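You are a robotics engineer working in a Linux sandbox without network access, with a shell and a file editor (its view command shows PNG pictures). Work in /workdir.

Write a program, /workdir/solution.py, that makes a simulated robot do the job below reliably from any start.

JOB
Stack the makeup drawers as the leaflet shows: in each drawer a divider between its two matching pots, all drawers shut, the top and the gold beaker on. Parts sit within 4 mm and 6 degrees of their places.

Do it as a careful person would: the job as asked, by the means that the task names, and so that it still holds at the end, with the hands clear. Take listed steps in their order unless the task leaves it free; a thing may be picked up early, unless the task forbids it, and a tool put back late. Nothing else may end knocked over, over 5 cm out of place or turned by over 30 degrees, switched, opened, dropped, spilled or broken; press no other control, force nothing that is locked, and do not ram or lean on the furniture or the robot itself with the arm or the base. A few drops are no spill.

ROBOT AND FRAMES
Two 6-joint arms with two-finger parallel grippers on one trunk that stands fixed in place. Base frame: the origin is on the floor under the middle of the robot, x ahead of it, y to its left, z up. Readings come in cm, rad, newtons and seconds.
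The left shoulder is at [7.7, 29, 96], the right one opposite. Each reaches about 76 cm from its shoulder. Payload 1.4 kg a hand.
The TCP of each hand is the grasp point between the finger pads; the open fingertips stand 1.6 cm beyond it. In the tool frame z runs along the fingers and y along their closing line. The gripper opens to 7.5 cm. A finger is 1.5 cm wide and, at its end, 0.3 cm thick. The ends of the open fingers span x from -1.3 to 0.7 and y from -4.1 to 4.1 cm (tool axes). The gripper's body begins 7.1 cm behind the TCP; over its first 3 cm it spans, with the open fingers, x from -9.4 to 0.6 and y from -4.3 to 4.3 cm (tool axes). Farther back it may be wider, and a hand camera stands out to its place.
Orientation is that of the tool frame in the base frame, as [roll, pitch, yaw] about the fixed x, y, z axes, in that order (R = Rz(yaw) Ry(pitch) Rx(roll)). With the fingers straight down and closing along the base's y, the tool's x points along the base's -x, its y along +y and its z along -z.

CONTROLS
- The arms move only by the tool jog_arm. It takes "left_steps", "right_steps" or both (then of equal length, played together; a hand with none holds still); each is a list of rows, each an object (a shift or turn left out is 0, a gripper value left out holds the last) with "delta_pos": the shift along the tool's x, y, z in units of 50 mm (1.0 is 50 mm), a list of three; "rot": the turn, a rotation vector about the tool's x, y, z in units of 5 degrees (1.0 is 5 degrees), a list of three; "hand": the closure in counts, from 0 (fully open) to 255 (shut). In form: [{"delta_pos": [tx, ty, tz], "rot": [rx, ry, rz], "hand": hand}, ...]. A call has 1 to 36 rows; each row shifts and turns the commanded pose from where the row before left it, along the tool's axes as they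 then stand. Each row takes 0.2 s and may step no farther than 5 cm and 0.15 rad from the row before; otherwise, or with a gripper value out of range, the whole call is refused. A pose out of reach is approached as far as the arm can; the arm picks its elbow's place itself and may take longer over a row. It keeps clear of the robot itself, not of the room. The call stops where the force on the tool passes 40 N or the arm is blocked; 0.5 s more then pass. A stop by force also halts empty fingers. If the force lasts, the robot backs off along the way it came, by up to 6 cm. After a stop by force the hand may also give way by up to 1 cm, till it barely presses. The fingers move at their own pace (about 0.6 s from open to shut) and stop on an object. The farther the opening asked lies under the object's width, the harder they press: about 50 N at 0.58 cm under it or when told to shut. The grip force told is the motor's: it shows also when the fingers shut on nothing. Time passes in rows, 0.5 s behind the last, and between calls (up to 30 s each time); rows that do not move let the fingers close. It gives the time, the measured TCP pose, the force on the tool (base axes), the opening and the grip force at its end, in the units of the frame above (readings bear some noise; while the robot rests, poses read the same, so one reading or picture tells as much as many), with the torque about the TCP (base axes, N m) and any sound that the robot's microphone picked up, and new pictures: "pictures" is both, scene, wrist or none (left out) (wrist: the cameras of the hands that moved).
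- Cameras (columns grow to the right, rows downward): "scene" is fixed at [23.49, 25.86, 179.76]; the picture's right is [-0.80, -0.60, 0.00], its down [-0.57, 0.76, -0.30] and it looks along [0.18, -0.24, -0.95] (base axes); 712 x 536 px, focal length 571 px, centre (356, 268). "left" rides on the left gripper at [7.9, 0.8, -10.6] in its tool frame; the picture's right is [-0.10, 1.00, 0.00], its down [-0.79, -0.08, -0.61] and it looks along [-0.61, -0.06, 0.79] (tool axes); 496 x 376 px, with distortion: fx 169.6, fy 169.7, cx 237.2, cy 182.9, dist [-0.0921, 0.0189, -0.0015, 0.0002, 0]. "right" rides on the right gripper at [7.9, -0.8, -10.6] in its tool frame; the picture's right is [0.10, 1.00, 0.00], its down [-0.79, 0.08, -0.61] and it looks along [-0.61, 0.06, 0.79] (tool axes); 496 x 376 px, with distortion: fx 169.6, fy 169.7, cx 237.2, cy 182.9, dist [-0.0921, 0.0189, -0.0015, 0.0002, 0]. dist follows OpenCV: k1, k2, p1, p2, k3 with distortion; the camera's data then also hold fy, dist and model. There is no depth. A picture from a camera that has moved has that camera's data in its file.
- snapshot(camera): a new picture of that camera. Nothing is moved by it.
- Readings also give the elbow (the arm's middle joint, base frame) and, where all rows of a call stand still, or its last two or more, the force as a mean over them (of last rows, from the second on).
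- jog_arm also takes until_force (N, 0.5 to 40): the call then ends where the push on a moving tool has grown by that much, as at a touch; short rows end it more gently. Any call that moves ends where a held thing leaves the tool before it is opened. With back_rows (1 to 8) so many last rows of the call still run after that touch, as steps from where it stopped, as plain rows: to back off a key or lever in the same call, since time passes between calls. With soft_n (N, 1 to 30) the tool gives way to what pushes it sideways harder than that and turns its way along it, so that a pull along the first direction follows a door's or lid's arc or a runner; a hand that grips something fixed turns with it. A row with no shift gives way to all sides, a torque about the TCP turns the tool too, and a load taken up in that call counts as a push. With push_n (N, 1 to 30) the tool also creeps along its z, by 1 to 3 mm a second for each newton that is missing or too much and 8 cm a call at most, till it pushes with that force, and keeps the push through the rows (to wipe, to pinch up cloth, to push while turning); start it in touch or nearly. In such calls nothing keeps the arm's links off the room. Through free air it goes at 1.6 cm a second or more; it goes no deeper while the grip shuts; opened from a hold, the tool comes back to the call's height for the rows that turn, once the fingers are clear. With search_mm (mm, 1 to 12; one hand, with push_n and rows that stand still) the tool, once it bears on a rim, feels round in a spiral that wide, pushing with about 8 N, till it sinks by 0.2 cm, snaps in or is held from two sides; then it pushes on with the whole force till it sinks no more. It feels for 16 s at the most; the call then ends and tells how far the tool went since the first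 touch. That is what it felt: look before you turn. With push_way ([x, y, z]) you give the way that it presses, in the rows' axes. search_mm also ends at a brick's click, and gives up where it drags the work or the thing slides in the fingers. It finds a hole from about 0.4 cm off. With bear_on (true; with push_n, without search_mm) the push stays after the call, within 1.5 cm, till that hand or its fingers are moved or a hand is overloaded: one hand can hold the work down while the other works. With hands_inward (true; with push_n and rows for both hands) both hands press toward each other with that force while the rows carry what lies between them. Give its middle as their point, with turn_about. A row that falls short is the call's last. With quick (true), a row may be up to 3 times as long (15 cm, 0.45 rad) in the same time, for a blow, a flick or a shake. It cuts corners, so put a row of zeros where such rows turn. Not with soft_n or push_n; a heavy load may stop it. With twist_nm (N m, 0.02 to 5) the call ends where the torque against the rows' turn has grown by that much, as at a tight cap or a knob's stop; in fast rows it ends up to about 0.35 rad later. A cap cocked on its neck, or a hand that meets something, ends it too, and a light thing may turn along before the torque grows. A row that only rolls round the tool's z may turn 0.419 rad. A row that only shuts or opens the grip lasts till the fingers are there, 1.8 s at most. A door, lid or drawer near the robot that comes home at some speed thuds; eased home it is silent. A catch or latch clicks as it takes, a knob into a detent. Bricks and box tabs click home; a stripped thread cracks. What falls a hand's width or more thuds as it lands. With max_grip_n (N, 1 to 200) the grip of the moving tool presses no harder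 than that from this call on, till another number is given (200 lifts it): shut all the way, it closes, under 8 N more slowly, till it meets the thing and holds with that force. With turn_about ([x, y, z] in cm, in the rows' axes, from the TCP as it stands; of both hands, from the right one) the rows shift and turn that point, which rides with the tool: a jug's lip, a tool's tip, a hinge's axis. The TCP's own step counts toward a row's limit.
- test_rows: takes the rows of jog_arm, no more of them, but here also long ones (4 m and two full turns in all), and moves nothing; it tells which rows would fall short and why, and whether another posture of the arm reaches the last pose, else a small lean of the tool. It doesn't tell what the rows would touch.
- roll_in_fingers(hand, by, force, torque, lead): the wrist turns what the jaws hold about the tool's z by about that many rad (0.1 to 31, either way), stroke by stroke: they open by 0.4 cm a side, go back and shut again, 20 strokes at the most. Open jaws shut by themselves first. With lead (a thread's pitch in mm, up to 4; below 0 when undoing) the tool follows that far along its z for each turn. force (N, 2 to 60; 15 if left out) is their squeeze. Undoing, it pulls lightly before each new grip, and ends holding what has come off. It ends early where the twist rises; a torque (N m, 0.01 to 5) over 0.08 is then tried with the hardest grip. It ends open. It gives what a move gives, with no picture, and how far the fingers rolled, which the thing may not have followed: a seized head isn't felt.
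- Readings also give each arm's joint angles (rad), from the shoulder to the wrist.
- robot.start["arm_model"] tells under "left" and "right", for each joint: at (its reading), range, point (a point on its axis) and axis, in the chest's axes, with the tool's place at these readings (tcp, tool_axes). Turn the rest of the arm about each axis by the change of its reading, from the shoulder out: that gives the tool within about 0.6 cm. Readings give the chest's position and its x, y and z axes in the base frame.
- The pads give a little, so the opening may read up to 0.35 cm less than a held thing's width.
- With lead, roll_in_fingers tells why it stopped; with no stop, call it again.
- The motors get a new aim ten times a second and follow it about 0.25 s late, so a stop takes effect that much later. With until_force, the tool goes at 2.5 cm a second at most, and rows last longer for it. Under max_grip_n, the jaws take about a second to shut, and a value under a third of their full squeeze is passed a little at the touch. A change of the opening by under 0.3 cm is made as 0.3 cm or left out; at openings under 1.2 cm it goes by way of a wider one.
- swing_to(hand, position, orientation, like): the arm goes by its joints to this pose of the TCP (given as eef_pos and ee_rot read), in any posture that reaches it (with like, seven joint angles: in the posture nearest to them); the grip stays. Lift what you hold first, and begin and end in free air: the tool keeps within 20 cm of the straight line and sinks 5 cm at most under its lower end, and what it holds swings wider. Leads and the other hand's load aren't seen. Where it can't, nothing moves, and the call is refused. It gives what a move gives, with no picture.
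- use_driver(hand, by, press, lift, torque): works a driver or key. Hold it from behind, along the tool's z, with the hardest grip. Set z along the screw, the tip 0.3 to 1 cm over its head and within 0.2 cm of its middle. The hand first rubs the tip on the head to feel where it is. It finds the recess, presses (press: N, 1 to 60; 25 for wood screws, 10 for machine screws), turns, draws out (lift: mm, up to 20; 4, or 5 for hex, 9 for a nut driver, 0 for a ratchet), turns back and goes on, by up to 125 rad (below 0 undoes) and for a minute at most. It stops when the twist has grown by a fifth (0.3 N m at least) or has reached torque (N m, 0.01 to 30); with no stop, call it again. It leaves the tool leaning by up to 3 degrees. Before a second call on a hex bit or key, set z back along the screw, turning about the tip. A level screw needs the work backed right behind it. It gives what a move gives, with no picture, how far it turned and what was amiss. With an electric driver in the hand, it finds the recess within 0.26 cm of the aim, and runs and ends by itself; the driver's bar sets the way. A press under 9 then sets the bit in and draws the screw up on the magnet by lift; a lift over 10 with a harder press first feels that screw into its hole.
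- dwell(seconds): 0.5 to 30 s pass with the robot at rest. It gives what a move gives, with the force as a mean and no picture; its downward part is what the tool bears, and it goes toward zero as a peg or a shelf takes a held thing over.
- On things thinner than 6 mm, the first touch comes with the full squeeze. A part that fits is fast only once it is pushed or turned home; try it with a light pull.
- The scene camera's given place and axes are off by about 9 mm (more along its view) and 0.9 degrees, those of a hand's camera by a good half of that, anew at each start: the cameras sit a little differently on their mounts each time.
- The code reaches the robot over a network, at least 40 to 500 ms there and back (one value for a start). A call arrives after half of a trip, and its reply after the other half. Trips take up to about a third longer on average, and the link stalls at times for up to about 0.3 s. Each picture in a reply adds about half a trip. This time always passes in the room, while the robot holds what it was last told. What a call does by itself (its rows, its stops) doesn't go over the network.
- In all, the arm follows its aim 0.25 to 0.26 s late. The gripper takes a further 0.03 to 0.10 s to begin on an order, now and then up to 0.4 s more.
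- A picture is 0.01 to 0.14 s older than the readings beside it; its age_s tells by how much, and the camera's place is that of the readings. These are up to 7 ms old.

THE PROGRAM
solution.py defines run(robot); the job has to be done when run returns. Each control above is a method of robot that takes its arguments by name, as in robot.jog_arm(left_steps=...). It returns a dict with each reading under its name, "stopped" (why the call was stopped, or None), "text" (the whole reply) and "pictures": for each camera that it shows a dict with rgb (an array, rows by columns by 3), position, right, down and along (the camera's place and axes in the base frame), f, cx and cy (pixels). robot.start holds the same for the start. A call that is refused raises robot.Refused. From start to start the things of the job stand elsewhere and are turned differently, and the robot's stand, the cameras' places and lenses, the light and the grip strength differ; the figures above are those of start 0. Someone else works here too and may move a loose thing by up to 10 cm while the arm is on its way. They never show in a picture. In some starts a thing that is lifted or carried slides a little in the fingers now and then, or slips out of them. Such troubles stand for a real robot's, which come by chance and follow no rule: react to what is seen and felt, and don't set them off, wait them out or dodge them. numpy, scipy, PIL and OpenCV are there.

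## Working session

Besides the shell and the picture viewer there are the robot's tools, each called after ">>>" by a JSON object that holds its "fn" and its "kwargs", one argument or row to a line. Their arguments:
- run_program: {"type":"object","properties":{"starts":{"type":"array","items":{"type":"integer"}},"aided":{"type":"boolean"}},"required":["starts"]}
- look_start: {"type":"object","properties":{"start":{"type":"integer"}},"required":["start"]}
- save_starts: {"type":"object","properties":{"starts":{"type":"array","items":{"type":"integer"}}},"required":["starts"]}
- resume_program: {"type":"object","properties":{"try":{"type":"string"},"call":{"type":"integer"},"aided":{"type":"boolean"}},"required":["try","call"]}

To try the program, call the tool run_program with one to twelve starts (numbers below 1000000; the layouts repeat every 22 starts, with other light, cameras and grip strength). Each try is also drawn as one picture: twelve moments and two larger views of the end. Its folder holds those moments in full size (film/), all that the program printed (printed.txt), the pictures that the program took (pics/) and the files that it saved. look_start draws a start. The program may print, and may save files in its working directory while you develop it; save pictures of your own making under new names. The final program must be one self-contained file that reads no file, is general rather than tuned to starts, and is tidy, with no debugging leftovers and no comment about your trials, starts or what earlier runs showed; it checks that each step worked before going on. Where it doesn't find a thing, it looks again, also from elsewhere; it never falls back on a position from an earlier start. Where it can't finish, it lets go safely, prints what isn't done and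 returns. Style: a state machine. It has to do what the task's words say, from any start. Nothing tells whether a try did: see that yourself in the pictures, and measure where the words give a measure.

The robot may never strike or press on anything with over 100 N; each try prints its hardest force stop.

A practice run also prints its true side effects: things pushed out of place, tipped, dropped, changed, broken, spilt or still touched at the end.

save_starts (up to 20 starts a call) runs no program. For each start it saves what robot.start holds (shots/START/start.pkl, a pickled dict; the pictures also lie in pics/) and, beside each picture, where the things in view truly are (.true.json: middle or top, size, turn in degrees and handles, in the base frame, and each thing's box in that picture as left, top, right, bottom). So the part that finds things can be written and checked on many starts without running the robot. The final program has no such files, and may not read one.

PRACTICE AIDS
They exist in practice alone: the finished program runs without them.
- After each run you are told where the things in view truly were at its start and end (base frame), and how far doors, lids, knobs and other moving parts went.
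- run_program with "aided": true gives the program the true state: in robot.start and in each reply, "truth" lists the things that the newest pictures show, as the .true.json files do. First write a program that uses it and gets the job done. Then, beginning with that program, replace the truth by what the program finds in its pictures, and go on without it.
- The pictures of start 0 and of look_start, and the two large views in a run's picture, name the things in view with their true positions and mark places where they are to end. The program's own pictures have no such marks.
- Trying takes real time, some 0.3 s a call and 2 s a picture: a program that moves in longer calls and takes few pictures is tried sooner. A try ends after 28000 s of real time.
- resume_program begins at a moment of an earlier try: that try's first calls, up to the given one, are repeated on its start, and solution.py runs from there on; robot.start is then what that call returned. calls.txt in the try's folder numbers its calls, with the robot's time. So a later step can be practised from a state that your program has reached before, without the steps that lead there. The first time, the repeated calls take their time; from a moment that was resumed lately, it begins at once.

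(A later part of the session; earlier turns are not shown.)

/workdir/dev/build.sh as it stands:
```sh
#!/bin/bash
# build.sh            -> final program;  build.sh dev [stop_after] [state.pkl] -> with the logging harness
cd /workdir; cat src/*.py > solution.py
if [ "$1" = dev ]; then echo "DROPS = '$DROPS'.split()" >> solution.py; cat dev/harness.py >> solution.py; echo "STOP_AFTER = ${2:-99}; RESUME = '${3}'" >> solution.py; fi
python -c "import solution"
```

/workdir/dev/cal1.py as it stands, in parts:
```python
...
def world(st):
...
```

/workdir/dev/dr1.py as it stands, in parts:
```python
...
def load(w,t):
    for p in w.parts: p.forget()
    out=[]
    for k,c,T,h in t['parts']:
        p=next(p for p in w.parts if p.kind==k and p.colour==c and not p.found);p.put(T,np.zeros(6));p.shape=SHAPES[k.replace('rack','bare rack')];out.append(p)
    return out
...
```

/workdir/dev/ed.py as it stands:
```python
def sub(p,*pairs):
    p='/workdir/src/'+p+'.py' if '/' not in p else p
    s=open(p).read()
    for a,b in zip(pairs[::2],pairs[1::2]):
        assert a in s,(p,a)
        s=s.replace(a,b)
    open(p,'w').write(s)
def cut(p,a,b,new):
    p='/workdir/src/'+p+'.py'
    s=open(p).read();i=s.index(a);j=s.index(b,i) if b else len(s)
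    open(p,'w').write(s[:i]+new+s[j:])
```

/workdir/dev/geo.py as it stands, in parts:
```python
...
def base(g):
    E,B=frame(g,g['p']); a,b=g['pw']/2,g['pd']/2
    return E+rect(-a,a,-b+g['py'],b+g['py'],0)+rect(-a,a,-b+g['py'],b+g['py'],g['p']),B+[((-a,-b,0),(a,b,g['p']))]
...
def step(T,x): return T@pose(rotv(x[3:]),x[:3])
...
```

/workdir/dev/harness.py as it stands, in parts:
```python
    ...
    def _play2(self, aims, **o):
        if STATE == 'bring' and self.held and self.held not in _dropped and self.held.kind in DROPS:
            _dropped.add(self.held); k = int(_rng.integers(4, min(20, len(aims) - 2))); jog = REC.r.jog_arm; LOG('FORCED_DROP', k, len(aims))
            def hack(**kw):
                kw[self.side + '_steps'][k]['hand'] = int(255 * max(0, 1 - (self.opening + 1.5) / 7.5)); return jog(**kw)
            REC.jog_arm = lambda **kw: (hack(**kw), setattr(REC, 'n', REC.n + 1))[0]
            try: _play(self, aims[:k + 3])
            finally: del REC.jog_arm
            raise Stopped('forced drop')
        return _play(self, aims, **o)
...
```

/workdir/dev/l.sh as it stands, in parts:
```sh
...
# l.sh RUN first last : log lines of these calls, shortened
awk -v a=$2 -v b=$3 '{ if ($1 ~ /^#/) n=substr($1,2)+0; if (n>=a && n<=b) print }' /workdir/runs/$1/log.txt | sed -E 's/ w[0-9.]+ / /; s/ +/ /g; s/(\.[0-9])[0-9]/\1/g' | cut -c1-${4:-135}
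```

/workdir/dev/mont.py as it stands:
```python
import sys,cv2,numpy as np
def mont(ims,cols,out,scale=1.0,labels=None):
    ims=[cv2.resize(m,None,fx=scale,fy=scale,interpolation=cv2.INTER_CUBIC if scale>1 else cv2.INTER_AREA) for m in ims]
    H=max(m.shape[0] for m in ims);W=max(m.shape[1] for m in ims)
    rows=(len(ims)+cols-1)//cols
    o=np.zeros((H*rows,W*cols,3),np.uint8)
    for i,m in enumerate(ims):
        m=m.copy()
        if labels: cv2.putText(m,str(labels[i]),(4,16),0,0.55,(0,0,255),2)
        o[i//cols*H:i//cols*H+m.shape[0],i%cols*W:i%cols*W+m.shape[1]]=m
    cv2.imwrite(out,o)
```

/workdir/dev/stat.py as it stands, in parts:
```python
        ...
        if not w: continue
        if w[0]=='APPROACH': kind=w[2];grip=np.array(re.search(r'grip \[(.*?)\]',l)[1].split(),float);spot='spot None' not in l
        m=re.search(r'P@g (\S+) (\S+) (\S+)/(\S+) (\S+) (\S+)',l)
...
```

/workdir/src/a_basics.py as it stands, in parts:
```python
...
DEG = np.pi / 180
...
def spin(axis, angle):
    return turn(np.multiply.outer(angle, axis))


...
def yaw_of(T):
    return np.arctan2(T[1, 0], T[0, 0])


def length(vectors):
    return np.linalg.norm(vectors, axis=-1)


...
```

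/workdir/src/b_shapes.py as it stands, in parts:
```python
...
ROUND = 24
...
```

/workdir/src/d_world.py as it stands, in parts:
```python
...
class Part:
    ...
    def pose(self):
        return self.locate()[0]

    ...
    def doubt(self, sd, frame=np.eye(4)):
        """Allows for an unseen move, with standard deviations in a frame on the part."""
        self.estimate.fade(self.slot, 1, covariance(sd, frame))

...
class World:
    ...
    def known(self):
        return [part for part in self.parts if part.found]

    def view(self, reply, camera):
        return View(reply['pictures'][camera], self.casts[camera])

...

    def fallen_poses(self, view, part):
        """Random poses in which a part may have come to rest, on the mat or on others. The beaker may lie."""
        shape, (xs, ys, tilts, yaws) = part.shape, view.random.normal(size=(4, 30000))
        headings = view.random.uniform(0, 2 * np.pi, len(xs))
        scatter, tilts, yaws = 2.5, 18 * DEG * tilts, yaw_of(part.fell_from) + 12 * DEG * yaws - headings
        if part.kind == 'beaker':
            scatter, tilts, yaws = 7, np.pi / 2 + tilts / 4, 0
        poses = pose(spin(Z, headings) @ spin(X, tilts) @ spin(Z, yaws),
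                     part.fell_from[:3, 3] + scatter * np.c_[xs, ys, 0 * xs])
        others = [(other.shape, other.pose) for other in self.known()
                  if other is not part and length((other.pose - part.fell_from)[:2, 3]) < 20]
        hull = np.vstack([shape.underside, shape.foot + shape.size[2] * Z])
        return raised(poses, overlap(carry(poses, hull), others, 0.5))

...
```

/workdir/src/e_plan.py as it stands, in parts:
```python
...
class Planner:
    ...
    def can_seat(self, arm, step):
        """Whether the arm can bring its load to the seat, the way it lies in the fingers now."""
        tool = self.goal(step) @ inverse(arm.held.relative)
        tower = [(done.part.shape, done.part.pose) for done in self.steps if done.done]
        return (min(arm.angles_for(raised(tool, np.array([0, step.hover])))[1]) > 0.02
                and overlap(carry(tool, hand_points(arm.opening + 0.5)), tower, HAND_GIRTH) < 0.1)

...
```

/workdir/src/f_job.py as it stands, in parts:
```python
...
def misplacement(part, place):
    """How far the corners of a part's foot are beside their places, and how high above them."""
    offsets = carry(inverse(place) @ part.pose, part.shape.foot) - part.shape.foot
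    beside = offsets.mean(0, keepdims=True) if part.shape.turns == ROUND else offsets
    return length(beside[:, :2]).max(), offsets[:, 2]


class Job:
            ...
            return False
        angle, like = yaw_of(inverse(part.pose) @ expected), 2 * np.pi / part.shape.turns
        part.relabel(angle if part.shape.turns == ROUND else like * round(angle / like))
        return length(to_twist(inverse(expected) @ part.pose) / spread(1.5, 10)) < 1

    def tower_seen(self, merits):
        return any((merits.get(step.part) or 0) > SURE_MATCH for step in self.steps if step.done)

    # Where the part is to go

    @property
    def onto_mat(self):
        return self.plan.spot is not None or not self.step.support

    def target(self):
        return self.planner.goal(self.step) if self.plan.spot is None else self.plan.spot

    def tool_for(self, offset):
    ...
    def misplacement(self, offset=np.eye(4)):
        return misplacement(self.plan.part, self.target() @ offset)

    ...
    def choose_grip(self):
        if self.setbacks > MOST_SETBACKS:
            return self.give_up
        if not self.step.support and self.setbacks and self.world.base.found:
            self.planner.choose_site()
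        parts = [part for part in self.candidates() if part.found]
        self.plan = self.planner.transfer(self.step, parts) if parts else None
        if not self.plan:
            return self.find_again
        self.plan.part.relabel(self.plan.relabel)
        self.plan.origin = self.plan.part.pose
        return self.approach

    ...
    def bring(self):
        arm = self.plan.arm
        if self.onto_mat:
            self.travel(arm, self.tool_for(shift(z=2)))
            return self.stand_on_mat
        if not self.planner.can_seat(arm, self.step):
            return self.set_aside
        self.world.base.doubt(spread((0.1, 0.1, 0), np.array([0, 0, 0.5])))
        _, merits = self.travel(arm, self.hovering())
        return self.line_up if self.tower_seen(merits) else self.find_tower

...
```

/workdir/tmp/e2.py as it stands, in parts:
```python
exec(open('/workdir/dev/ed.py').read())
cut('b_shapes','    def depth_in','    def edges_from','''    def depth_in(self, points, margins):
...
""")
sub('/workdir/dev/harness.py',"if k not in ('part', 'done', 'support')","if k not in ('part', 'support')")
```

```bash
cd /workdir/dev; for r in ../runs/022*; do echo $r; grep -vE '^ #|RAISED forced|RECOVER|FIND_DROPPED' $r/log.txt | sed -E 's/ +/ /g; s/APPROACH [a-z]+ //; s/ at [0-9]+ cm//; s/grip.*tilt/t/; s/(\.[0-9])[0-9]/\1/g; s/array//; s/spot None//' | cut -c1-110 | tr '\n' ';' | cut -c1-2300; echo; done
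```

```text
../runs/022_start163
base right at [58.4 -3.9 74.8] lean 0 yaw -125 t 46 cost 2.2 ;FORCED_DROP 11 15;base right at [47.5 -2.5 74.8] lean 0 yaw -110 t 19 cost 0.5 ;drawer left at [51.7 35.5 74.8 ] lean 0 yaw -90 t 10 cost 0.4 ;FORCED_DROP 15 25;drawer right at [51.2 11.1 78.0] lean 33 yaw -98 t 10 cost 0.2 ;drawer left at [51.2 11.2 77.9] lean 33 yaw -98 t 19 cost 1.3 ;frame right at [33.5 13.6 74.7] lean 9 yaw -91 t 19 cost 0.1 ;FORCED_DROP 10 18;frame right at [39.1 3.8 77.7] lean 41 yaw -102 t 19 cost 0.2 ;FIND_AGAIN ;frame left at [36.8 4. 75.2 ] lean 8 yaw -120 t 10 cost 0.3 ;drawer left at [52.6 17.9 74.8] lean 0 yaw -90 t 19 cost 0.3 ;FORCED_DROP 7 20;drawer left at [51.9 15.1 74.7] lean 0 yaw 88 t 10 cost 2.3 ;drawer left at [51.8 15.2 74.8] lean 0 yaw -92 t 19 cost 0.3 ;frame left at [64.2 17.8 74.7] lean 0 yaw -90 t 28 cost 0.9 ;FORCED_DROP 13 21;frame right at [53.4 0.5 73.9] lean 15 yaw -100 t 55 cost 4.2 ;FIND_AGAIN ;FIND_AGAIN ;frame left at [52.2 4.2 74.8 ] lean 0 yaw -76 t 46 cost 3.4 ;FIND_AGAIN ;FIND_AGAIN ;GIVE_UP ;FINISH ;end cpu 237 site (([45., -2.]), -105);

../runs/022_start164
base right at [ 50.1 -14.3 74.8] lean 0 yaw 88 t 0 cost 1.0 ;FORCED_DROP 13 24;base right at [ 46.2 -11.2 74.8] lean 0 yaw 136 t 10 cost 0.2 ;drawer left at [49.9 24.8 74.7] lean 0 yaw -89 t 28 cost 1.1 ;FORCED_DROP 14 25;drawer left at [49.8 7.7 78.4] lean 1 yaw -131 t 28 cost 0.7 ;SET_ASIDE ;drawer left at [50.5 22.4 74.8] lean 0 yaw -90 t 28 cost 1.4 ;frame right at [33.2 9.8 74.7] lean 0 yaw -15 t 10 cost 1.3 ;FORCED_DROP 11 30;frame left at [36.3 0.5 78.3 ] lean 30 yaw -66 t 19 cost 0.5 ;drawer left at [51.1 7.4 74.8] lean 0 yaw -89 t 10 cost 7.0 spot (([45.5, 5. ]), -90);FORCED_DROP 5 14;drawer left at [50.8 7.4 74.8] lean 0 yaw -88 t 10 cost 7.1 spot (([45.5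, 5. ]), -90);drawer right at [45.5 4.9 74.8] lean 0 yaw -90 t 19 cost 0.2 ;frame left at [63.7 7.9 74.7] lean 0 yaw 112 t 46 cost 2.7 ;FORCED_DROP 11 24;frame left at [55.9 0.5 74.8] lean 0 yaw 140 t 46 cost 2.6 ;drawer left at [37.1 21.7 74.7] lean 0 yaw -179 t 28 cost 1.1 ;FORCED_DROP 18 24;drawer left at [44.6 4.1 74.7] lean 0 yaw 2 t 10 cost 6.4 spot (([43. , 7.5]), -75); RAISED something is in the way;drawer left at [44.7 4.2 74.8] lean 1 yaw 2 t 19 cost 6.4 spot (([43. , 7.5]), -75); RAISED something is in the way;drawer left at [44.7 4.1 74.8 ] lean 1 yaw 2 t 10 cost 7.1 spot (([43. , 7.5]), -75); RAISED something is in the way;drawer right at [44.7 4.2 74.8] lean 1 yaw 1 t 19 cost 7.1 spot (([43. , 7.5]), -45); RAISED something is in the way;drawer left at [44.6 4. 74.8] lean 1 yaw 2 t 10 cost 7.4 spot (([43. , 7.5]), -45); RAISED something is in the way;drawer left at [44.6 4.2 74.8] lean 0 yaw 2 t 37 cost 7.4 spot (([43. , 7.5]), -75); RAISED something is in the way;drawer left at [44.6 4.2 74.8] lean 0 yaw 1 t 10 cost 7.1 spot (([43. , 7.5]), -75); RAISED something is in the way;drawer left at [45.9 3.5 74.8] lean 1 yaw 1 t 37 cost 8.2 spot (([43. , 7.5]), -75); RAISED something is in the way;drawer left at [45.9 3.5 74.8] lean 1 yaw 0 t 28 cost 8.3 spot (([45.5, 7.5]), 90);drawer right at [47.5 2.5 74.8 ] lean 0 yaw 1 t 37 cost 8.8 spot (([45.5, 10. ]), 75);drawer right at [47.6 2.6 74.8] lean 0 yaw 1 t 28 cost 8.9 spot (([43., 10.]), 60); RAISED something is in the way;drawer left at [48.2 2.9 74.8] lean 0 yaw 1 t 37 cost 9.0 spot (([45.5, 7.5]), 90); RAISED something is in the way;GIVE

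../runs/022_start165
base left at [33.6 8.5 74.8] lean 5 yaw 132 t 10 cost 0.0 ;FORCED_DROP 10 16;base left at [39.3 7.5 74.8] lean 1 yaw 163 t 10 cost 0.1 ;drawer left at [51.5 46.7 74.7] lean 0 yaw -91 t 10 cost 0.2 ;FORCED_DROP 8 25;drawer left at [52.6 37.2 74.8 ] lean 0 yaw -110 t 10 cost 0.2 ;frame left at [64.0 29.1 74.7] lean 2 yaw -91 t 28 cost 0.9 ;FORCED_DROP 13 23;frame left at [51.4 8.5 81.6] lean 31 yaw -167 t 55 cost 4.5 ;FIND_AGAIN ;frame left at [54.2 11.4 80.4] lean 31 yaw -142 t 55 cost 3.8 ;FIND_AGAIN ;frame left at [47.0 10.4 82.1] lean 28 yaw 173 t 46 cost 2.1 ;FIND_AGAIN ;frame right at [63.6 8.9 74.4] lean 3 yaw 162 t 46 cost 4.4 ;frame left at [52.6 17.1 77.4] lean 9 yaw -174 t 19 cost 0.1 ;FIND_AGAIN ;GIVE_UP ;FINISH ;end cpu 182 site (([43.5, 8. ]), 180);

../runs/022_start166
base right at [65.6 -8.5 74.8] lean 0 yaw -96 t 37 cost 2.9 ;FORCED_DROP 14 22;base right at [52.3 -8.2 74.8] lean 0 yaw -92 t 10 cost 1.6 ;drawer left at [54.3 28.6 74.7] lean 0 yaw -89 t 28 cost 0.8 ;FORCED_DROP 18 26;drawer left at [61.2 -1.9 74.8 ] lean 0 yaw 38 t 46 cost 13.4 spot (([55.5, 25. ]), 0);drawer left at [55.7 1.1 79.2] lean 11 yaw -55 t 28 cost 0.4 ;FIND_TOWER ;SET_ASIDE ;FIND_AGAIN ;FIND_AGAIN ;FIND_AGAIN ;GIVE_UP ;FINISH ;end cpu 43 site (([45., -8.]), -90);
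```

```bash
cd /workdir/dev; grep -n -A12 'FORCED_DROP 18' ../runs/022_start164/log.txt | cut -d- -f2- | cut -c1-150; echo; grep -A28 'FORCED_DROP 18' ../runs/022_start166/log.txt | sed -E 's/ w[0-9.]+ / /; s/ +/ /g; s/hand .*TRUE/T/' | cut -c1-130
```

```text
148:FORCED_DROP 18 24
   RAISED forced drop
RECOVER 
FIND_DROPPED 
 #152 find_dr l w1.33 Fz-1 off0.0 | fr55
 #155 find_dr l w7.50 Fz-1 off-0.0 | fr50 dr*48 ba35
APPROACH pink drawer at 11 cm left at [44.67  4.17 74.78] lean 0 yaw 2 grip [2.05 3.75 2.92] tilt 10 cost 6.4 spot (array([43. ,  7.5]), -75)
 #156 approac l w1.98 Fz-0 off-0.1 T@g -2.1 -1.4 55.9/0.6 -0.1 0.2 | fr63 dr*44
 #157 approac l w1.98 Fz1 off0.4 T@g -1.6 -0.7 33.0/-0.0 -0.0 -0.6 | dr*38 fr62
   RAISED something is in the way
RECOVER 
 #159 recover l w1.98 Fz-2 off-0.6 P@g 36.1 7.9 0.3/-0.7 -0.4 76.9 | fr62 dr*43
APPROACH pink drawer at 11 cm left at [44.7   4.22 74.83] lean 1 yaw 2 grip [ 2.02 -3.75  2.81] tilt 19 cost 6.4 spot (array([43. ,  7.5]), -75)

FORCED_DROP 18 26
 RAISED forced drop
RECOVER 
FIND_DROPPED 
 #44 find_dr l Fz0 off-0.1 | ba1
APPROACH yellow drawer at 2 cm left at [61.25 -1.95 74.8 ] lean 0 yaw 38 grip [-5.65 0.66 2.49] tilt 46 cost 13.4 spot (array([55.
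 #45 approac l Fz-0 off0.1 T@g -1.7 -3.8 55.7/0.4 0.5 -0.4 | ba1 dr*5 fr6 di23
APPROACH yellow drawer at 2 cm left at [55.73 1.14 79.22] lean 11 yaw -55 grip [ 2.01 -3.75 2.7 ] tilt 28 cost 0.4 spot None
 #46 approac l Fz2 off0.7 T@g 19.9 0.4 53.7/0.3 -0.0 0.1 | dr*49 ba1
 #47 approac l Fz-1 off-0.4 T@g 8.7 -3.4 28.8/-0.0 0.8 0.1 | dr*46 ba1
 #48 grasp l Fz1 off0.3 T@g -1.0 2.1 -2.2/-0.2 0.4 0.0 | dr*40 ba1
 #49 grasp l Fz-1 off-0.6 T@g -1.8 2.6 -3.2/-0.2 0.5 0.3 | dr*42 ba1
 #50 grasp l Fz-1 off-0.5 T@g -1.6 1.1 -1.5/-0.4 0.4 0.1 | dr*45 ba1
 #52 lift l Fz-2 off-1.1 P@g -102.8 96.4 61.2/-0.9 -11.3 34.8 T -124.4 31.5 61.5 22 t12 | dr*52 ba1
 #53 bring l Fz-1 off-0.6 P@g -1.9 -6.5 66.1/-0.8 -2.2 0.0 T -45.1 -90.0 66.5 -13 t3 | dr*55
FIND_TOWER 
 #54 find_to l Fz-2 off-0.9 P@g -0.5 -5.0 76.5/-0.8 -2.4 -0.1 TRUE -43.0 -89.5 77.5 -13 t3 | dr*54
 #55 find_to l Fz1 off-0.6 P@g -121.9 77.1 90.9/-0.1 0.0 0.1 TRUE -142.6 16.6 91.5 -13 t1 | dr*54 ba0
 #56 find_to l Fz-4 off-0.5 P@g -41.0 36.8 92.1/0.2 -0.3 -0.0 TRUE -71.7 -40.8 93.5 -13 t0 | dr*57 ba0
 #57 find_to l Fz-2 off-0.6 P@g -37.4 -124.3 88.2/-0.2 0.1 0.7 TRUE -91.3 -188.2 89.5 -14 t1 | dr*52 ba6
SET_ASIDE 
 #58 bring l Fz-1 off0.0 P@g -1.1 1.4 18.5/-0.1 0.3 -0.1 hand -0.1 -0.2 -2.1/-0.3 -3.0 0.2 | dr*59 fr31
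 #59 stand_o l Fz0 off0.1 P@g -1.1 0.7 9.3/0.2 0.2 -0.1 | dr*60
 #60 stand_o l Fz2 off0.7 P@g -0.5 0.4 0.4/-0.0 0.2 -0.1 | dr*60
 #62 release l Fz0 off-0.5 P@g -0.7 0.3 0.0/0.0 -0.1 -0.1 | dr*65 fr31
FIND_AGAIN 
 #65 find_ag l Fz0 off-0.2 | 
FIND_AGAIN 
 #68 find_ag l Fz-0 off-0.3 | 
```

```bash
cd /workdir/dev; python3 show.py 022_start164 152 155 157 z1; python3 - <<'E'
exec(open('/workdir/dev/lib.py').read())
for r,k in(('022_start163','frame'),('022_start165','frame')):
    TR=pickle.load(open(f'/workdir/runs/{r}/trace.pkl','rb'))[0]; last=None
    for t in TR:
        a=[(x['centre'],x['yaw'],x['tilt']) for x in t['truth'] or [] if x['name'].endswith(k) and x['tilt']>12]
        if a and a!=last and not any(p[3] for p in t['parts']): print(r,t['n'],t['tag'],a); last=a
E
```

```text
022_start163 73 find_dropped [([38.1, 4.5, 79.6], -102.0, 42)]
022_start163 128 find_dropped [([56.0, 2.3, 79.0], -87.0, 90)]
022_start163 133 approach [([55.8, 7.8, 79.0], -75.0, 90)]
022_start165 61 find_dropped [([60.2, 10.9, 79.0], -127.0, 90)]
022_start165 158 approach [([59.7, 11.3, 79.4], -127.0, 82)]
022_start165 160 approach [([60.1, 10.5, 79.0], -126.0, 90)]
```

View /workdir/tmp/s.png

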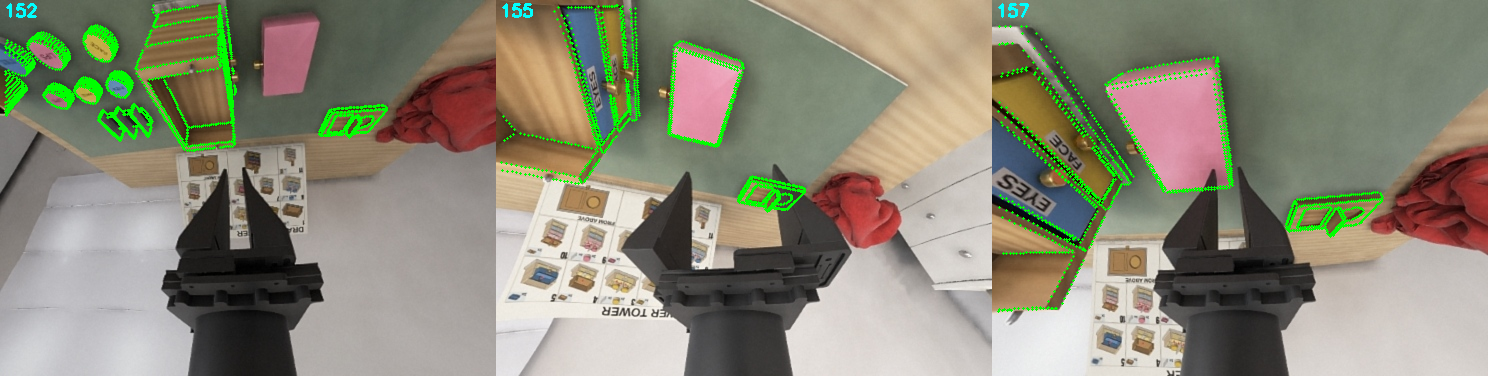

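```bash
cd /workdir/dev; cat > /tmp/e.py <<'E'
exec(open('/workdir/dev/ed.py').read())
cut('d_world', "    def fallen_poses(self, view, part):", "        others = [(other.shape, other.pose) for other in self.known()\n                  if other is not part and length((other.pose - part.fell", '''    def fallen_poses(self, view, part):
        """Random poses in which a part may have come to rest, leaning on others or lying on its side."""
        shape, count = part.shape, 40000
        xs, ys, tilts, yaws = view.random.normal(size=(4, count))
        lying = view.random.random(count) < (1 if shape.turns == ROUND else 0.4)
        yaws = yaw_of(part.fell_from) + yaws * np.where(lying, 180 if shape.turns == ROUND else 20, 12) * DEG
        axes = np.where(lying, 0, view.random.uniform(0, 2 * np.pi, count))
        tilts = np.where(lying, np.sign(tilts) * 90, 20 * tilts) * DEG
        poses = pose(spin(Z, yaws + axes) @ spin(X, tilts) @ spin(Z, -axes),
                     part.fell_from[:3, 3] + np.c_[xs, ys, 0 * xs] * np.c_[2.5 + 4 * lying])
''')
sub('f_job', """        if not self.planner.can_seat(arm, self.step):
            return self.set_aside
        self.world.base.doubt(""", """        if self.base_strayed() or not self.planner.can_seat(arm, self.step):
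            return self.set_aside
        self.world.base.doubt(""",
"""        if not self.step.support and self.setbacks and self.world.base.found:
""", """        if self.base_strayed():
            self.step, self.world.base.seated = self.steps[0], False
        if not self.step.support and self.setbacks and self.world.base.found:
""", """    # Where the part is to go
""", '''    def base_strayed(self):
        """Whether the base has been moved off its site while it was still empty."""
        return self.step is self.steps[1] and misplacement(self.world.base, self.planner.site)[0] > 3

    # Where the part is to go
''')
sub('/workdir/dev/harness.py', "k = int(_rng.integers(4, min(20, len(aims) - 2)))", "k = int(_rng.integers(4, min(12, len(aims) - 2)))")
E
python3 /tmp/e.py; DROPS="base drawer frame top beaker" ./build.sh dev
```

```text
(no output)
```

>>> {"fn": "run_program", "kwargs": {
  "starts": [166,167,168,169,170,171],
  "aided": true
}}

```text
start 166: the program ran to its end; ended at 721 s after 219 calls; force stops 0; side effects: none; picture: runs/023_start166/film.png
truly, at the start (base frame, cm): drawer tower base middle [65.5, -7.5, 78.1], turned -96.0 degrees; makeup drawer middle [53.0, 29.5, 76.6], turned -88.0 degrees; drawer divider middle [59.0, -22.8, 76.7], turned -88.0 degrees; face balm pot middle [41.2, -23.3, 76.1], turned 47.0 degrees; face balm pot middle [50.3, -29.1, 76.1], turned -88.0 degrees; stacking frame middle [68.3, 10.6, 77.5], turned 90.0 degrees; makeup drawer middle [54.4, 12.1, 76.6], turned -88.0 degrees; drawer divider middle [59.2, -26.8, 76.7], turned -88.0 degrees; eye shadow pot middle [43.5, -36.3, 76.1], turned -88.0 degrees; eye shadow pot middle [48.1, -22.3, 76.1], turned 52.0 degrees;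 stacking frame middle [39.8, 14.0, 77.5], turned 30.0 degrees; makeup drawer middle [41.2, 29.1, 76.6], turned -88.0 degrees; drawer divider middle [59.3, -30.8, 76.7], turned -88.0 degrees; lip balm pot middle [43.3, -29.3, 76.1], turned -88.0 degrees; lip balm pot middle [50.5, -36.1, 76.1], turned -88.0 degrees; tower top middle [66.3, 30.0, 76.7], turned -88.0 degrees
truly, at the end (base frame, cm): drawer tower base middle [45.0, -7.2, 78.1], turned -89.0 degrees; makeup drawer middle [43.9, -7.2, 78.3], turned -89.0 degrees; drawer divider middle [59.0, -22.8, 76.7], turned -88.0 degrees; face balm pot middle [41.2, -23.3, 76.1], turned 47.0 degrees; face balm pot middle [50.3, -29.1, 76.1], turned -88.0 degrees; stacking frame middle [45.1, -7.2, 87.9], turned -90.0 degrees; makeup drawer middle [44.0, -7.2, 82.9], turned -90.0 degrees; drawer divider middle [59.2, -26.8, 76.7], turned -88.0 degrees; eye shadow pot middle [42.8, -35.8, 76.1], turned -94.0 degrees; eye shadow pot middle [48.1, -22.3, 76.1], turned 52.0 degrees; stacking frame middle [45.0, -7.2, 83.3], turned -90.0 degrees; makeup drawer middle [44.0, -7.2, 87.5], turned -90.0 degrees; drawer divider middle [59.3, -30.8, 76.7], turned -88.0 degrees; lip balm pot middle [43.3, -29.3, 76.1], turned -88.0 degrees; lip balm pot middle [50.5, -36.1, 76.1], turned -88.0 degrees; tower top middle [45.1, -7.2, 91.7], turned -90.0 degrees
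Not done: gold beaker at 16 cm

start 167: the program ran to its end; ended at 1404 s after 357 calls; force stops 0; side effects: none; picture: runs/023_start167/film.png
truly, at the start (base frame, cm): drawer tower base middle [62.6, -1.0, 78.1], turned 162.0 degrees; makeup drawer middle [50.7, 35.5, 76.6], turned -90.0 degrees; drawer divider middle [55.0, -17.0, 76.7], turned -90.0 degrees; face balm pot middle [37.8, -17.2, 76.1], turned 104.0 degrees; face balm pot middle [46.0, -23.0, 76.1], turned -90.0 degrees; stacking frame middle [64.0, 18.0, 77.5], turned -90.0 degrees; makeup drawer middle [51.5, 18.0, 76.6], turned -90.0 degrees; drawer divider middle [55.0, -21.0, 76.7], turned -90.0 degrees; eye shadow pot middle [39.0, -30.0, 76.1], turned -90.0 degrees; eye shadow pot middle [46.0, -16.0, 76.1], turned -90.0 degrees; stacking frame middle [33.1, 11.0, 77.4], turned 5.0 degrees; makeup drawer middle [38.9, 35.5, 76.6], turned -90.0 degrees; drawer divider middle [55.0, -25.0, 76.7], turned -90.0 degrees; lip balm pot middle [39.0, -23.0, 76.1], turned -90.0 degrees; lip balm pot middle [46.0, -30.0, 76.1], turned -90.0 degrees; tower top middle [64.0, 35.5, 76.7], turned -90.0 degrees
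truly, at the end (base frame, cm): drawer tower base middle [45.8, -1.5, 78.1], turned -149.0 degrees; makeup drawer middle [45.3, -0.5, 78.3], turned -149.0 degrees; drawer divider middle [55.0, -17.0, 76.7], turned -90.0 degrees; face balm pot middle [37.8, -17.2, 76.1], turned 104.0 degrees; face balm pot middle [46.0, -23.0, 76.1], turned -90.0 degrees; stacking frame middle [46.9, -4.0, 86.4], turned -150.0 degrees; makeup drawer middle [45.3, -0.5, 81.9], turned -149.0 degrees; drawer divider middle [55.0, -21.0, 76.7], turned -90.0 degrees; eye shadow pot middle [39.0, -30.0, 76.1], turned -90.0 degrees; eye shadow pot middle [46.0, -16.0, 76.1], turned -90.0 degrees; stacking frame middle [32.8, 9.6, 77.5], turned -35.0 degrees; makeup drawer middle [45.4, -1.1, 86.0], turned -151.0 degrees; drawer divider middle [55.0, -25.0, 76.7], turned -90.0 degrees; lip balm pot middle [39.0, -23.0, 76.1], turned -90.0 degrees; lip balm pot middle [46.0, -30.0, 76.1], turned -90.0 degrees; tower top middle [47.1, 11.0, 79.2], turned -138.0 degrees
Not done: wood top at 15 cm, gold beaker at 16 cm

start 168: the program ran to its end; ended at 355 s after 84 calls; force stops 0; side effects: none; picture: runs/023_start168/film.png
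truly, at the start (base frame, cm): drawer tower base middle [58.8, -1.7, 78.1], turned -102.0 degrees; makeup drawer middle [50.9, 33.1, 76.6], turned -89.0 degrees; drawer divider middle [55.9, -19.3, 76.7], turned -89.0 degrees; face balm pot middle [39.9, -18.5, 76.1], turned -89.0 degrees; face balm pot middle [46.9, -25.4, 76.1], turned -89.0 degrees; stacking frame middle [64.4, 15.8, 77.5], turned -89.0 degrees; makeup drawer middle [51.9, 15.7, 76.6], turned -89.0 degrees; drawer divider middle [55.9, -23.3, 76.7], turned -89.0 degrees; eye shadow pot middle [40.0, -32.5, 76.1], turned -89.0 degrees; eye shadow pot middle [46.9, -18.4, 76.1], turned -89.0 degrees; stacking frame middle [34.8, 12.6, 77.5], turned -88.0 degrees; makeup drawer middle [39.1, 33.0, 76.6], turned -89.0 degrees; drawer divider middle [56.0, -27.3, 76.7], turned -89.0 degrees; lip balm pot middle [38.3, -26.5, 76.1], turned 150.0 degrees; lip balm pot middle [46.9, -33.5, 76.1], turned 24.0 degrees; tower top middle [64.2, 33.3, 76.7], turned -89.0 degrees
truly, at the end (base frame, cm): drawer tower base middle [46.5, -2.6, 78.1], turned -105.0 degrees; makeup drawer middle [45.4, -2.4, 78.3], turned -104.0 degrees; drawer divider middle [55.9, -19.3, 76.7], turned -89.0 degrees; face balm pot middle [39.9, -18.5, 76.1], turned -89.0 degrees; face balm pot middle [47.0, -25.4, 76.1], turned -89.0 degrees; stacking frame middle [60.8, 3.9, 79.0], turned -99.0 degrees; makeup drawer middle [51.9, 15.7, 76.6], turned -89.0 degrees; drawer divider middle [55.9, -23.3, 76.7], turned -89.0 degrees; eye shadow pot middle [40.0, -32.5, 76.1], turned -89.0 degrees; eye shadow pot middle [46.9, -18.4, 76.1], turned -89.0 degrees; stacking frame middle [34.8, 12.6, 77.5], turned -88.0 degrees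; makeup drawer middle [39.1, 33.0, 76.6], turned -89.0 degrees; drawer divider middle [56.0, -27.3, 76.7], turned -89.0 degrees; lip balm pot middle [38.3, -26.5, 76.1], turned 150.0 degrees; lip balm pot middle [46.9, -33.5, 76.1], turned 24.0 degrees; tower top middle [64.2, 33.3, 76.7], turned -89.0 degrees
Not done: wood frame at 6 cm, blue drawer at 6 cm, wood frame at 10 cm, pink drawer at 11 cm, wood top at 15 cm, gold beaker at 16 cm

start 169: the program ran to its end; ended at 945 s after 313 calls; force stops 0; side effects: none; picture: runs/023_start169/film.png
truly, at the start (base frame, cm): drawer tower base middle [66.8, -3.8, 78.1], turned 2.0 degrees; makeup drawer middle [55.1, 29.9, 76.6], turned -90.0 degrees; drawer divider middle [59.1, -22.6, 76.7], turned -90.0 degrees; face balm pot middle [43.1, -21.5, 76.1], turned -90.0 degrees; face balm pot middle [50.1, -28.5, 76.1], turned -90.0 degrees; stacking frame middle [68.3, 12.4, 77.5], turned -90.0 degrees; makeup drawer middle [54.1, 14.0, 76.6], turned -92.0 degrees; drawer divider middle [59.1, -26.6, 76.7], turned -90.0 degrees; eye shadow pot middle [43.0, -35.5, 76.1], turned -90.0 degrees; eye shadow pot middle [50.1, -21.5, 76.1], turned -90.0 degrees; stacking frame middle [39.8, 9.8, 77.5], turned 71.0 degrees; makeup drawer middle [43.3, 30.0, 76.6], turned -90.0 degrees; drawer divider middle [59.1, -30.6, 76.7], turned -90.0 degrees; lip balm pot middle [41.5, -29.4, 76.1], turned 138.0 degrees; lip balm pot middle [50.0, -35.5, 76.1], turned -90.0 degrees; tower top middle [68.4, 29.9, 76.7], turned -90.0 degrees
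truly, at the end (base frame, cm): drawer tower base middle [46.7, -8.0, 78.1], turned -75.0 degrees; makeup drawer middle [45.6, -8.3, 78.3], turned -75.0 degrees; drawer divider middle [59.1, -22.6, 76.7], turned -90.0 degrees; face balm pot middle [43.1, -21.5, 76.1], turned -90.0 degrees; face balm pot middle [50.1, -28.5, 76.1], turned -90.0 degrees; stacking frame middle [46.7, -7.9, 87.9], turned -75.0 degrees; makeup drawer middle [45.7, -8.2, 82.9], turned -75.0 degrees; drawer divider middle [59.1, -26.6, 76.7], turned -90.0 degrees; eye shadow pot middle [43.0, -35.5, 76.1], turned -90.0 degrees; eye shadow pot middle [50.1, -21.5, 76.1], turned -90.0 degrees; stacking frame middle [46.7, -7.9, 83.3], turned -75.0 degrees; makeup drawer middle [45.7, -8.2, 87.5], turned -75.0 degrees; drawer divider middle [59.1, -30.6, 76.7], turned -90.0 degrees; lip balm pot middle [41.5, -29.4, 76.1], turned 138.0 degrees; lip balm pot middle [50.0, -35.5, 76.1], turned -90.0 degrees; tower top middle [48.5, 9.3, 76.7], turned -165.0 degrees
Not done: wood top at 15 cm, gold beaker at 16 cm

start 170: the program ran to its end; ended at 660 s after 215 calls; force stops 0; side effects: none; picture: runs/023_start170/film.png
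truly, at the start (base frame, cm): drawer tower base middle [56.1, -3.3, 78.1], turned 59.0 degrees; makeup drawer middle [47.4, 35.9, 76.6], turned -91.0 degrees; drawer divider middle [51.2, -16.7, 76.7], turned -91.0 degrees; face balm pot middle [35.3, -15.5, 76.1], turned -91.0 degrees; face balm pot middle [42.2, -22.6, 76.1], turned -91.0 degrees; stacking frame middle [60.1, 15.4, 77.5], turned -92.0 degrees; makeup drawer middle [48.1, 18.4, 76.6], turned -91.0 degrees; drawer divider middle [51.2, -20.7, 76.7], turned -91.0 degrees; eye shadow pot middle [35.1, -29.5, 76.1], turned -91.0 degrees; eye shadow pot middle [42.3, -15.6, 76.1], turned -91.0 degrees; stacking frame middle [33.8, 16.2, 77.5], turned -40.0 degrees; makeup drawer middle [35.6, 36.0, 76.6], turned -91.0 degrees; drawer divider middle [51.2, -24.7, 76.7], turned -91.0 degrees; lip balm pot middle [35.2, -22.5, 76.1], turned -91.0 degrees; lip balm pot middle [42.1, -29.6, 76.1], turned -91.0 degrees; tower top middle [61.9, 34.9, 76.7], turned 111.0 degrees
truly, at the end (base frame, cm): drawer tower base middle [39.6, -1.8, 78.1], turned 0.0 degrees; makeup drawer middle [39.6, -2.8, 78.3], turned 0.0 degrees; drawer divider middle [51.3, -16.7, 76.7], turned -91.0 degrees; face balm pot middle [35.3, -15.5, 76.1], turned -91.0 degrees; face balm pot middle [42.2, -22.6, 76.1], turned -91.0 degrees; stacking frame middle [39.6, -1.8, 87.9], turned -1.0 degrees; makeup drawer middle [39.6, -2.8, 82.9], turned -1.0 degrees; drawer divider middle [51.2, -20.7, 76.7], turned -91.0 degrees; eye shadow pot middle [35.1, -29.5, 76.1], turned -91.0 degrees; eye shadow pot middle [42.3, -15.6, 76.1], turned -91.0 degrees; stacking frame middle [39.6, -1.8, 83.3], turned -1.0 degrees; makeup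 drawer middle [39.6, -2.8, 87.5], turned -1.0 degrees; drawer divider middle [51.2, -24.7, 76.7], turned -91.0 degrees; lip balm pot middle [35.2, -22.5, 76.1], turned -91.0 degrees; lip balm pot middle [42.1, -29.6, 76.1], turned -91.0 degrees; tower top middle [39.6, -1.8, 91.7], turned -1.0 degrees

start 171: the program ran to its end; ended at 494 s after 114 calls; force stops 0; side effects: none; picture: runs/023_start171/film.png
truly, at the start (base frame, cm): drawer tower base middle [58.7, 0.4, 78.1], turned -153.0 degrees; makeup drawer middle [50.0, 34.3, 76.6], turned -89.0 degrees; drawer divider middle [55.4, -18.1, 76.7], turned -89.0 degrees; face balm pot middle [39.4, -17.4, 76.1], turned -89.0 degrees; face balm pot middle [46.5, -24.3, 76.1], turned -89.0 degrees; stacking frame middle [63.6, 17.1, 77.5], turned -89.0 degrees; makeup drawer middle [51.1, 16.8, 76.6], turned -89.0 degrees; drawer divider middle [55.5, -22.1, 76.7], turned -89.0 degrees; eye shadow pot middle [39.7, -31.4, 76.1], turned -89.0 degrees; eye shadow pot middle [46.4, -17.3, 76.1], turned -89.0 degrees; stacking frame middle [37.4, 10.1, 77.5], turned -75.0 degrees; makeup drawer middle [38.2, 34.0, 76.6], turned -89.0 degrees; drawer divider middle [55.5, -26.1, 76.7], turned -89.0 degrees; lip balm pot middle [39.5, -24.4, 76.1], turned -89.0 degrees; lip balm pot middle [46.6, -31.3, 76.1], turned -89.0 degrees; tower top middle [63.3, 34.6, 76.7], turned -89.0 degrees
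truly, at the end (base frame, cm): drawer tower base middle [45.3, -4.1, 78.1], turned -150.0 degrees; makeup drawer middle [44.8, -3.2, 78.3], turned -150.0 degrees; drawer divider middle [55.4, -18.1, 76.7], turned -89.0 degrees; face balm pot middle [39.4, -17.4, 76.1], turned -89.0 degrees; face balm pot middle [46.5, -24.3, 76.1], turned -89.0 degrees; stacking frame middle [45.3, -4.2, 83.3], turned -150.0 degrees; makeup drawer middle [48.3, 8.0, 77.1], turned -167.0 degrees; drawer divider middle [55.5, -22.1, 76.7], turned -89.0 degrees; eye shadow pot middle [39.6, -31.4, 76.1], turned -89.0 degrees; eye shadow pot middle [46.4, -17.3, 76.1], turned -89.0 degrees; stacking frame middle [37.3, 10.1, 77.5], turned -75.0 degrees; makeup drawer middle [38.2, 34.0, 76.6], turned -89.0 degrees; drawer divider middle [55.5, -26.1, 76.7], turned -89.0 degrees; lip balm pot middle [39.5, -24.4, 76.1], turned -89.0 degrees; lip balm pot middle [46.6, -31.3, 76.1], turned -89.0 degrees; tower top middle [63.3, 34.6, 76.7], turned -89.0 degrees
Not done: blue drawer at 6 cm, wood frame at 10 cm, pink drawer at 11 cm, wood top at 15 cm, gold beaker at 16 cm
```

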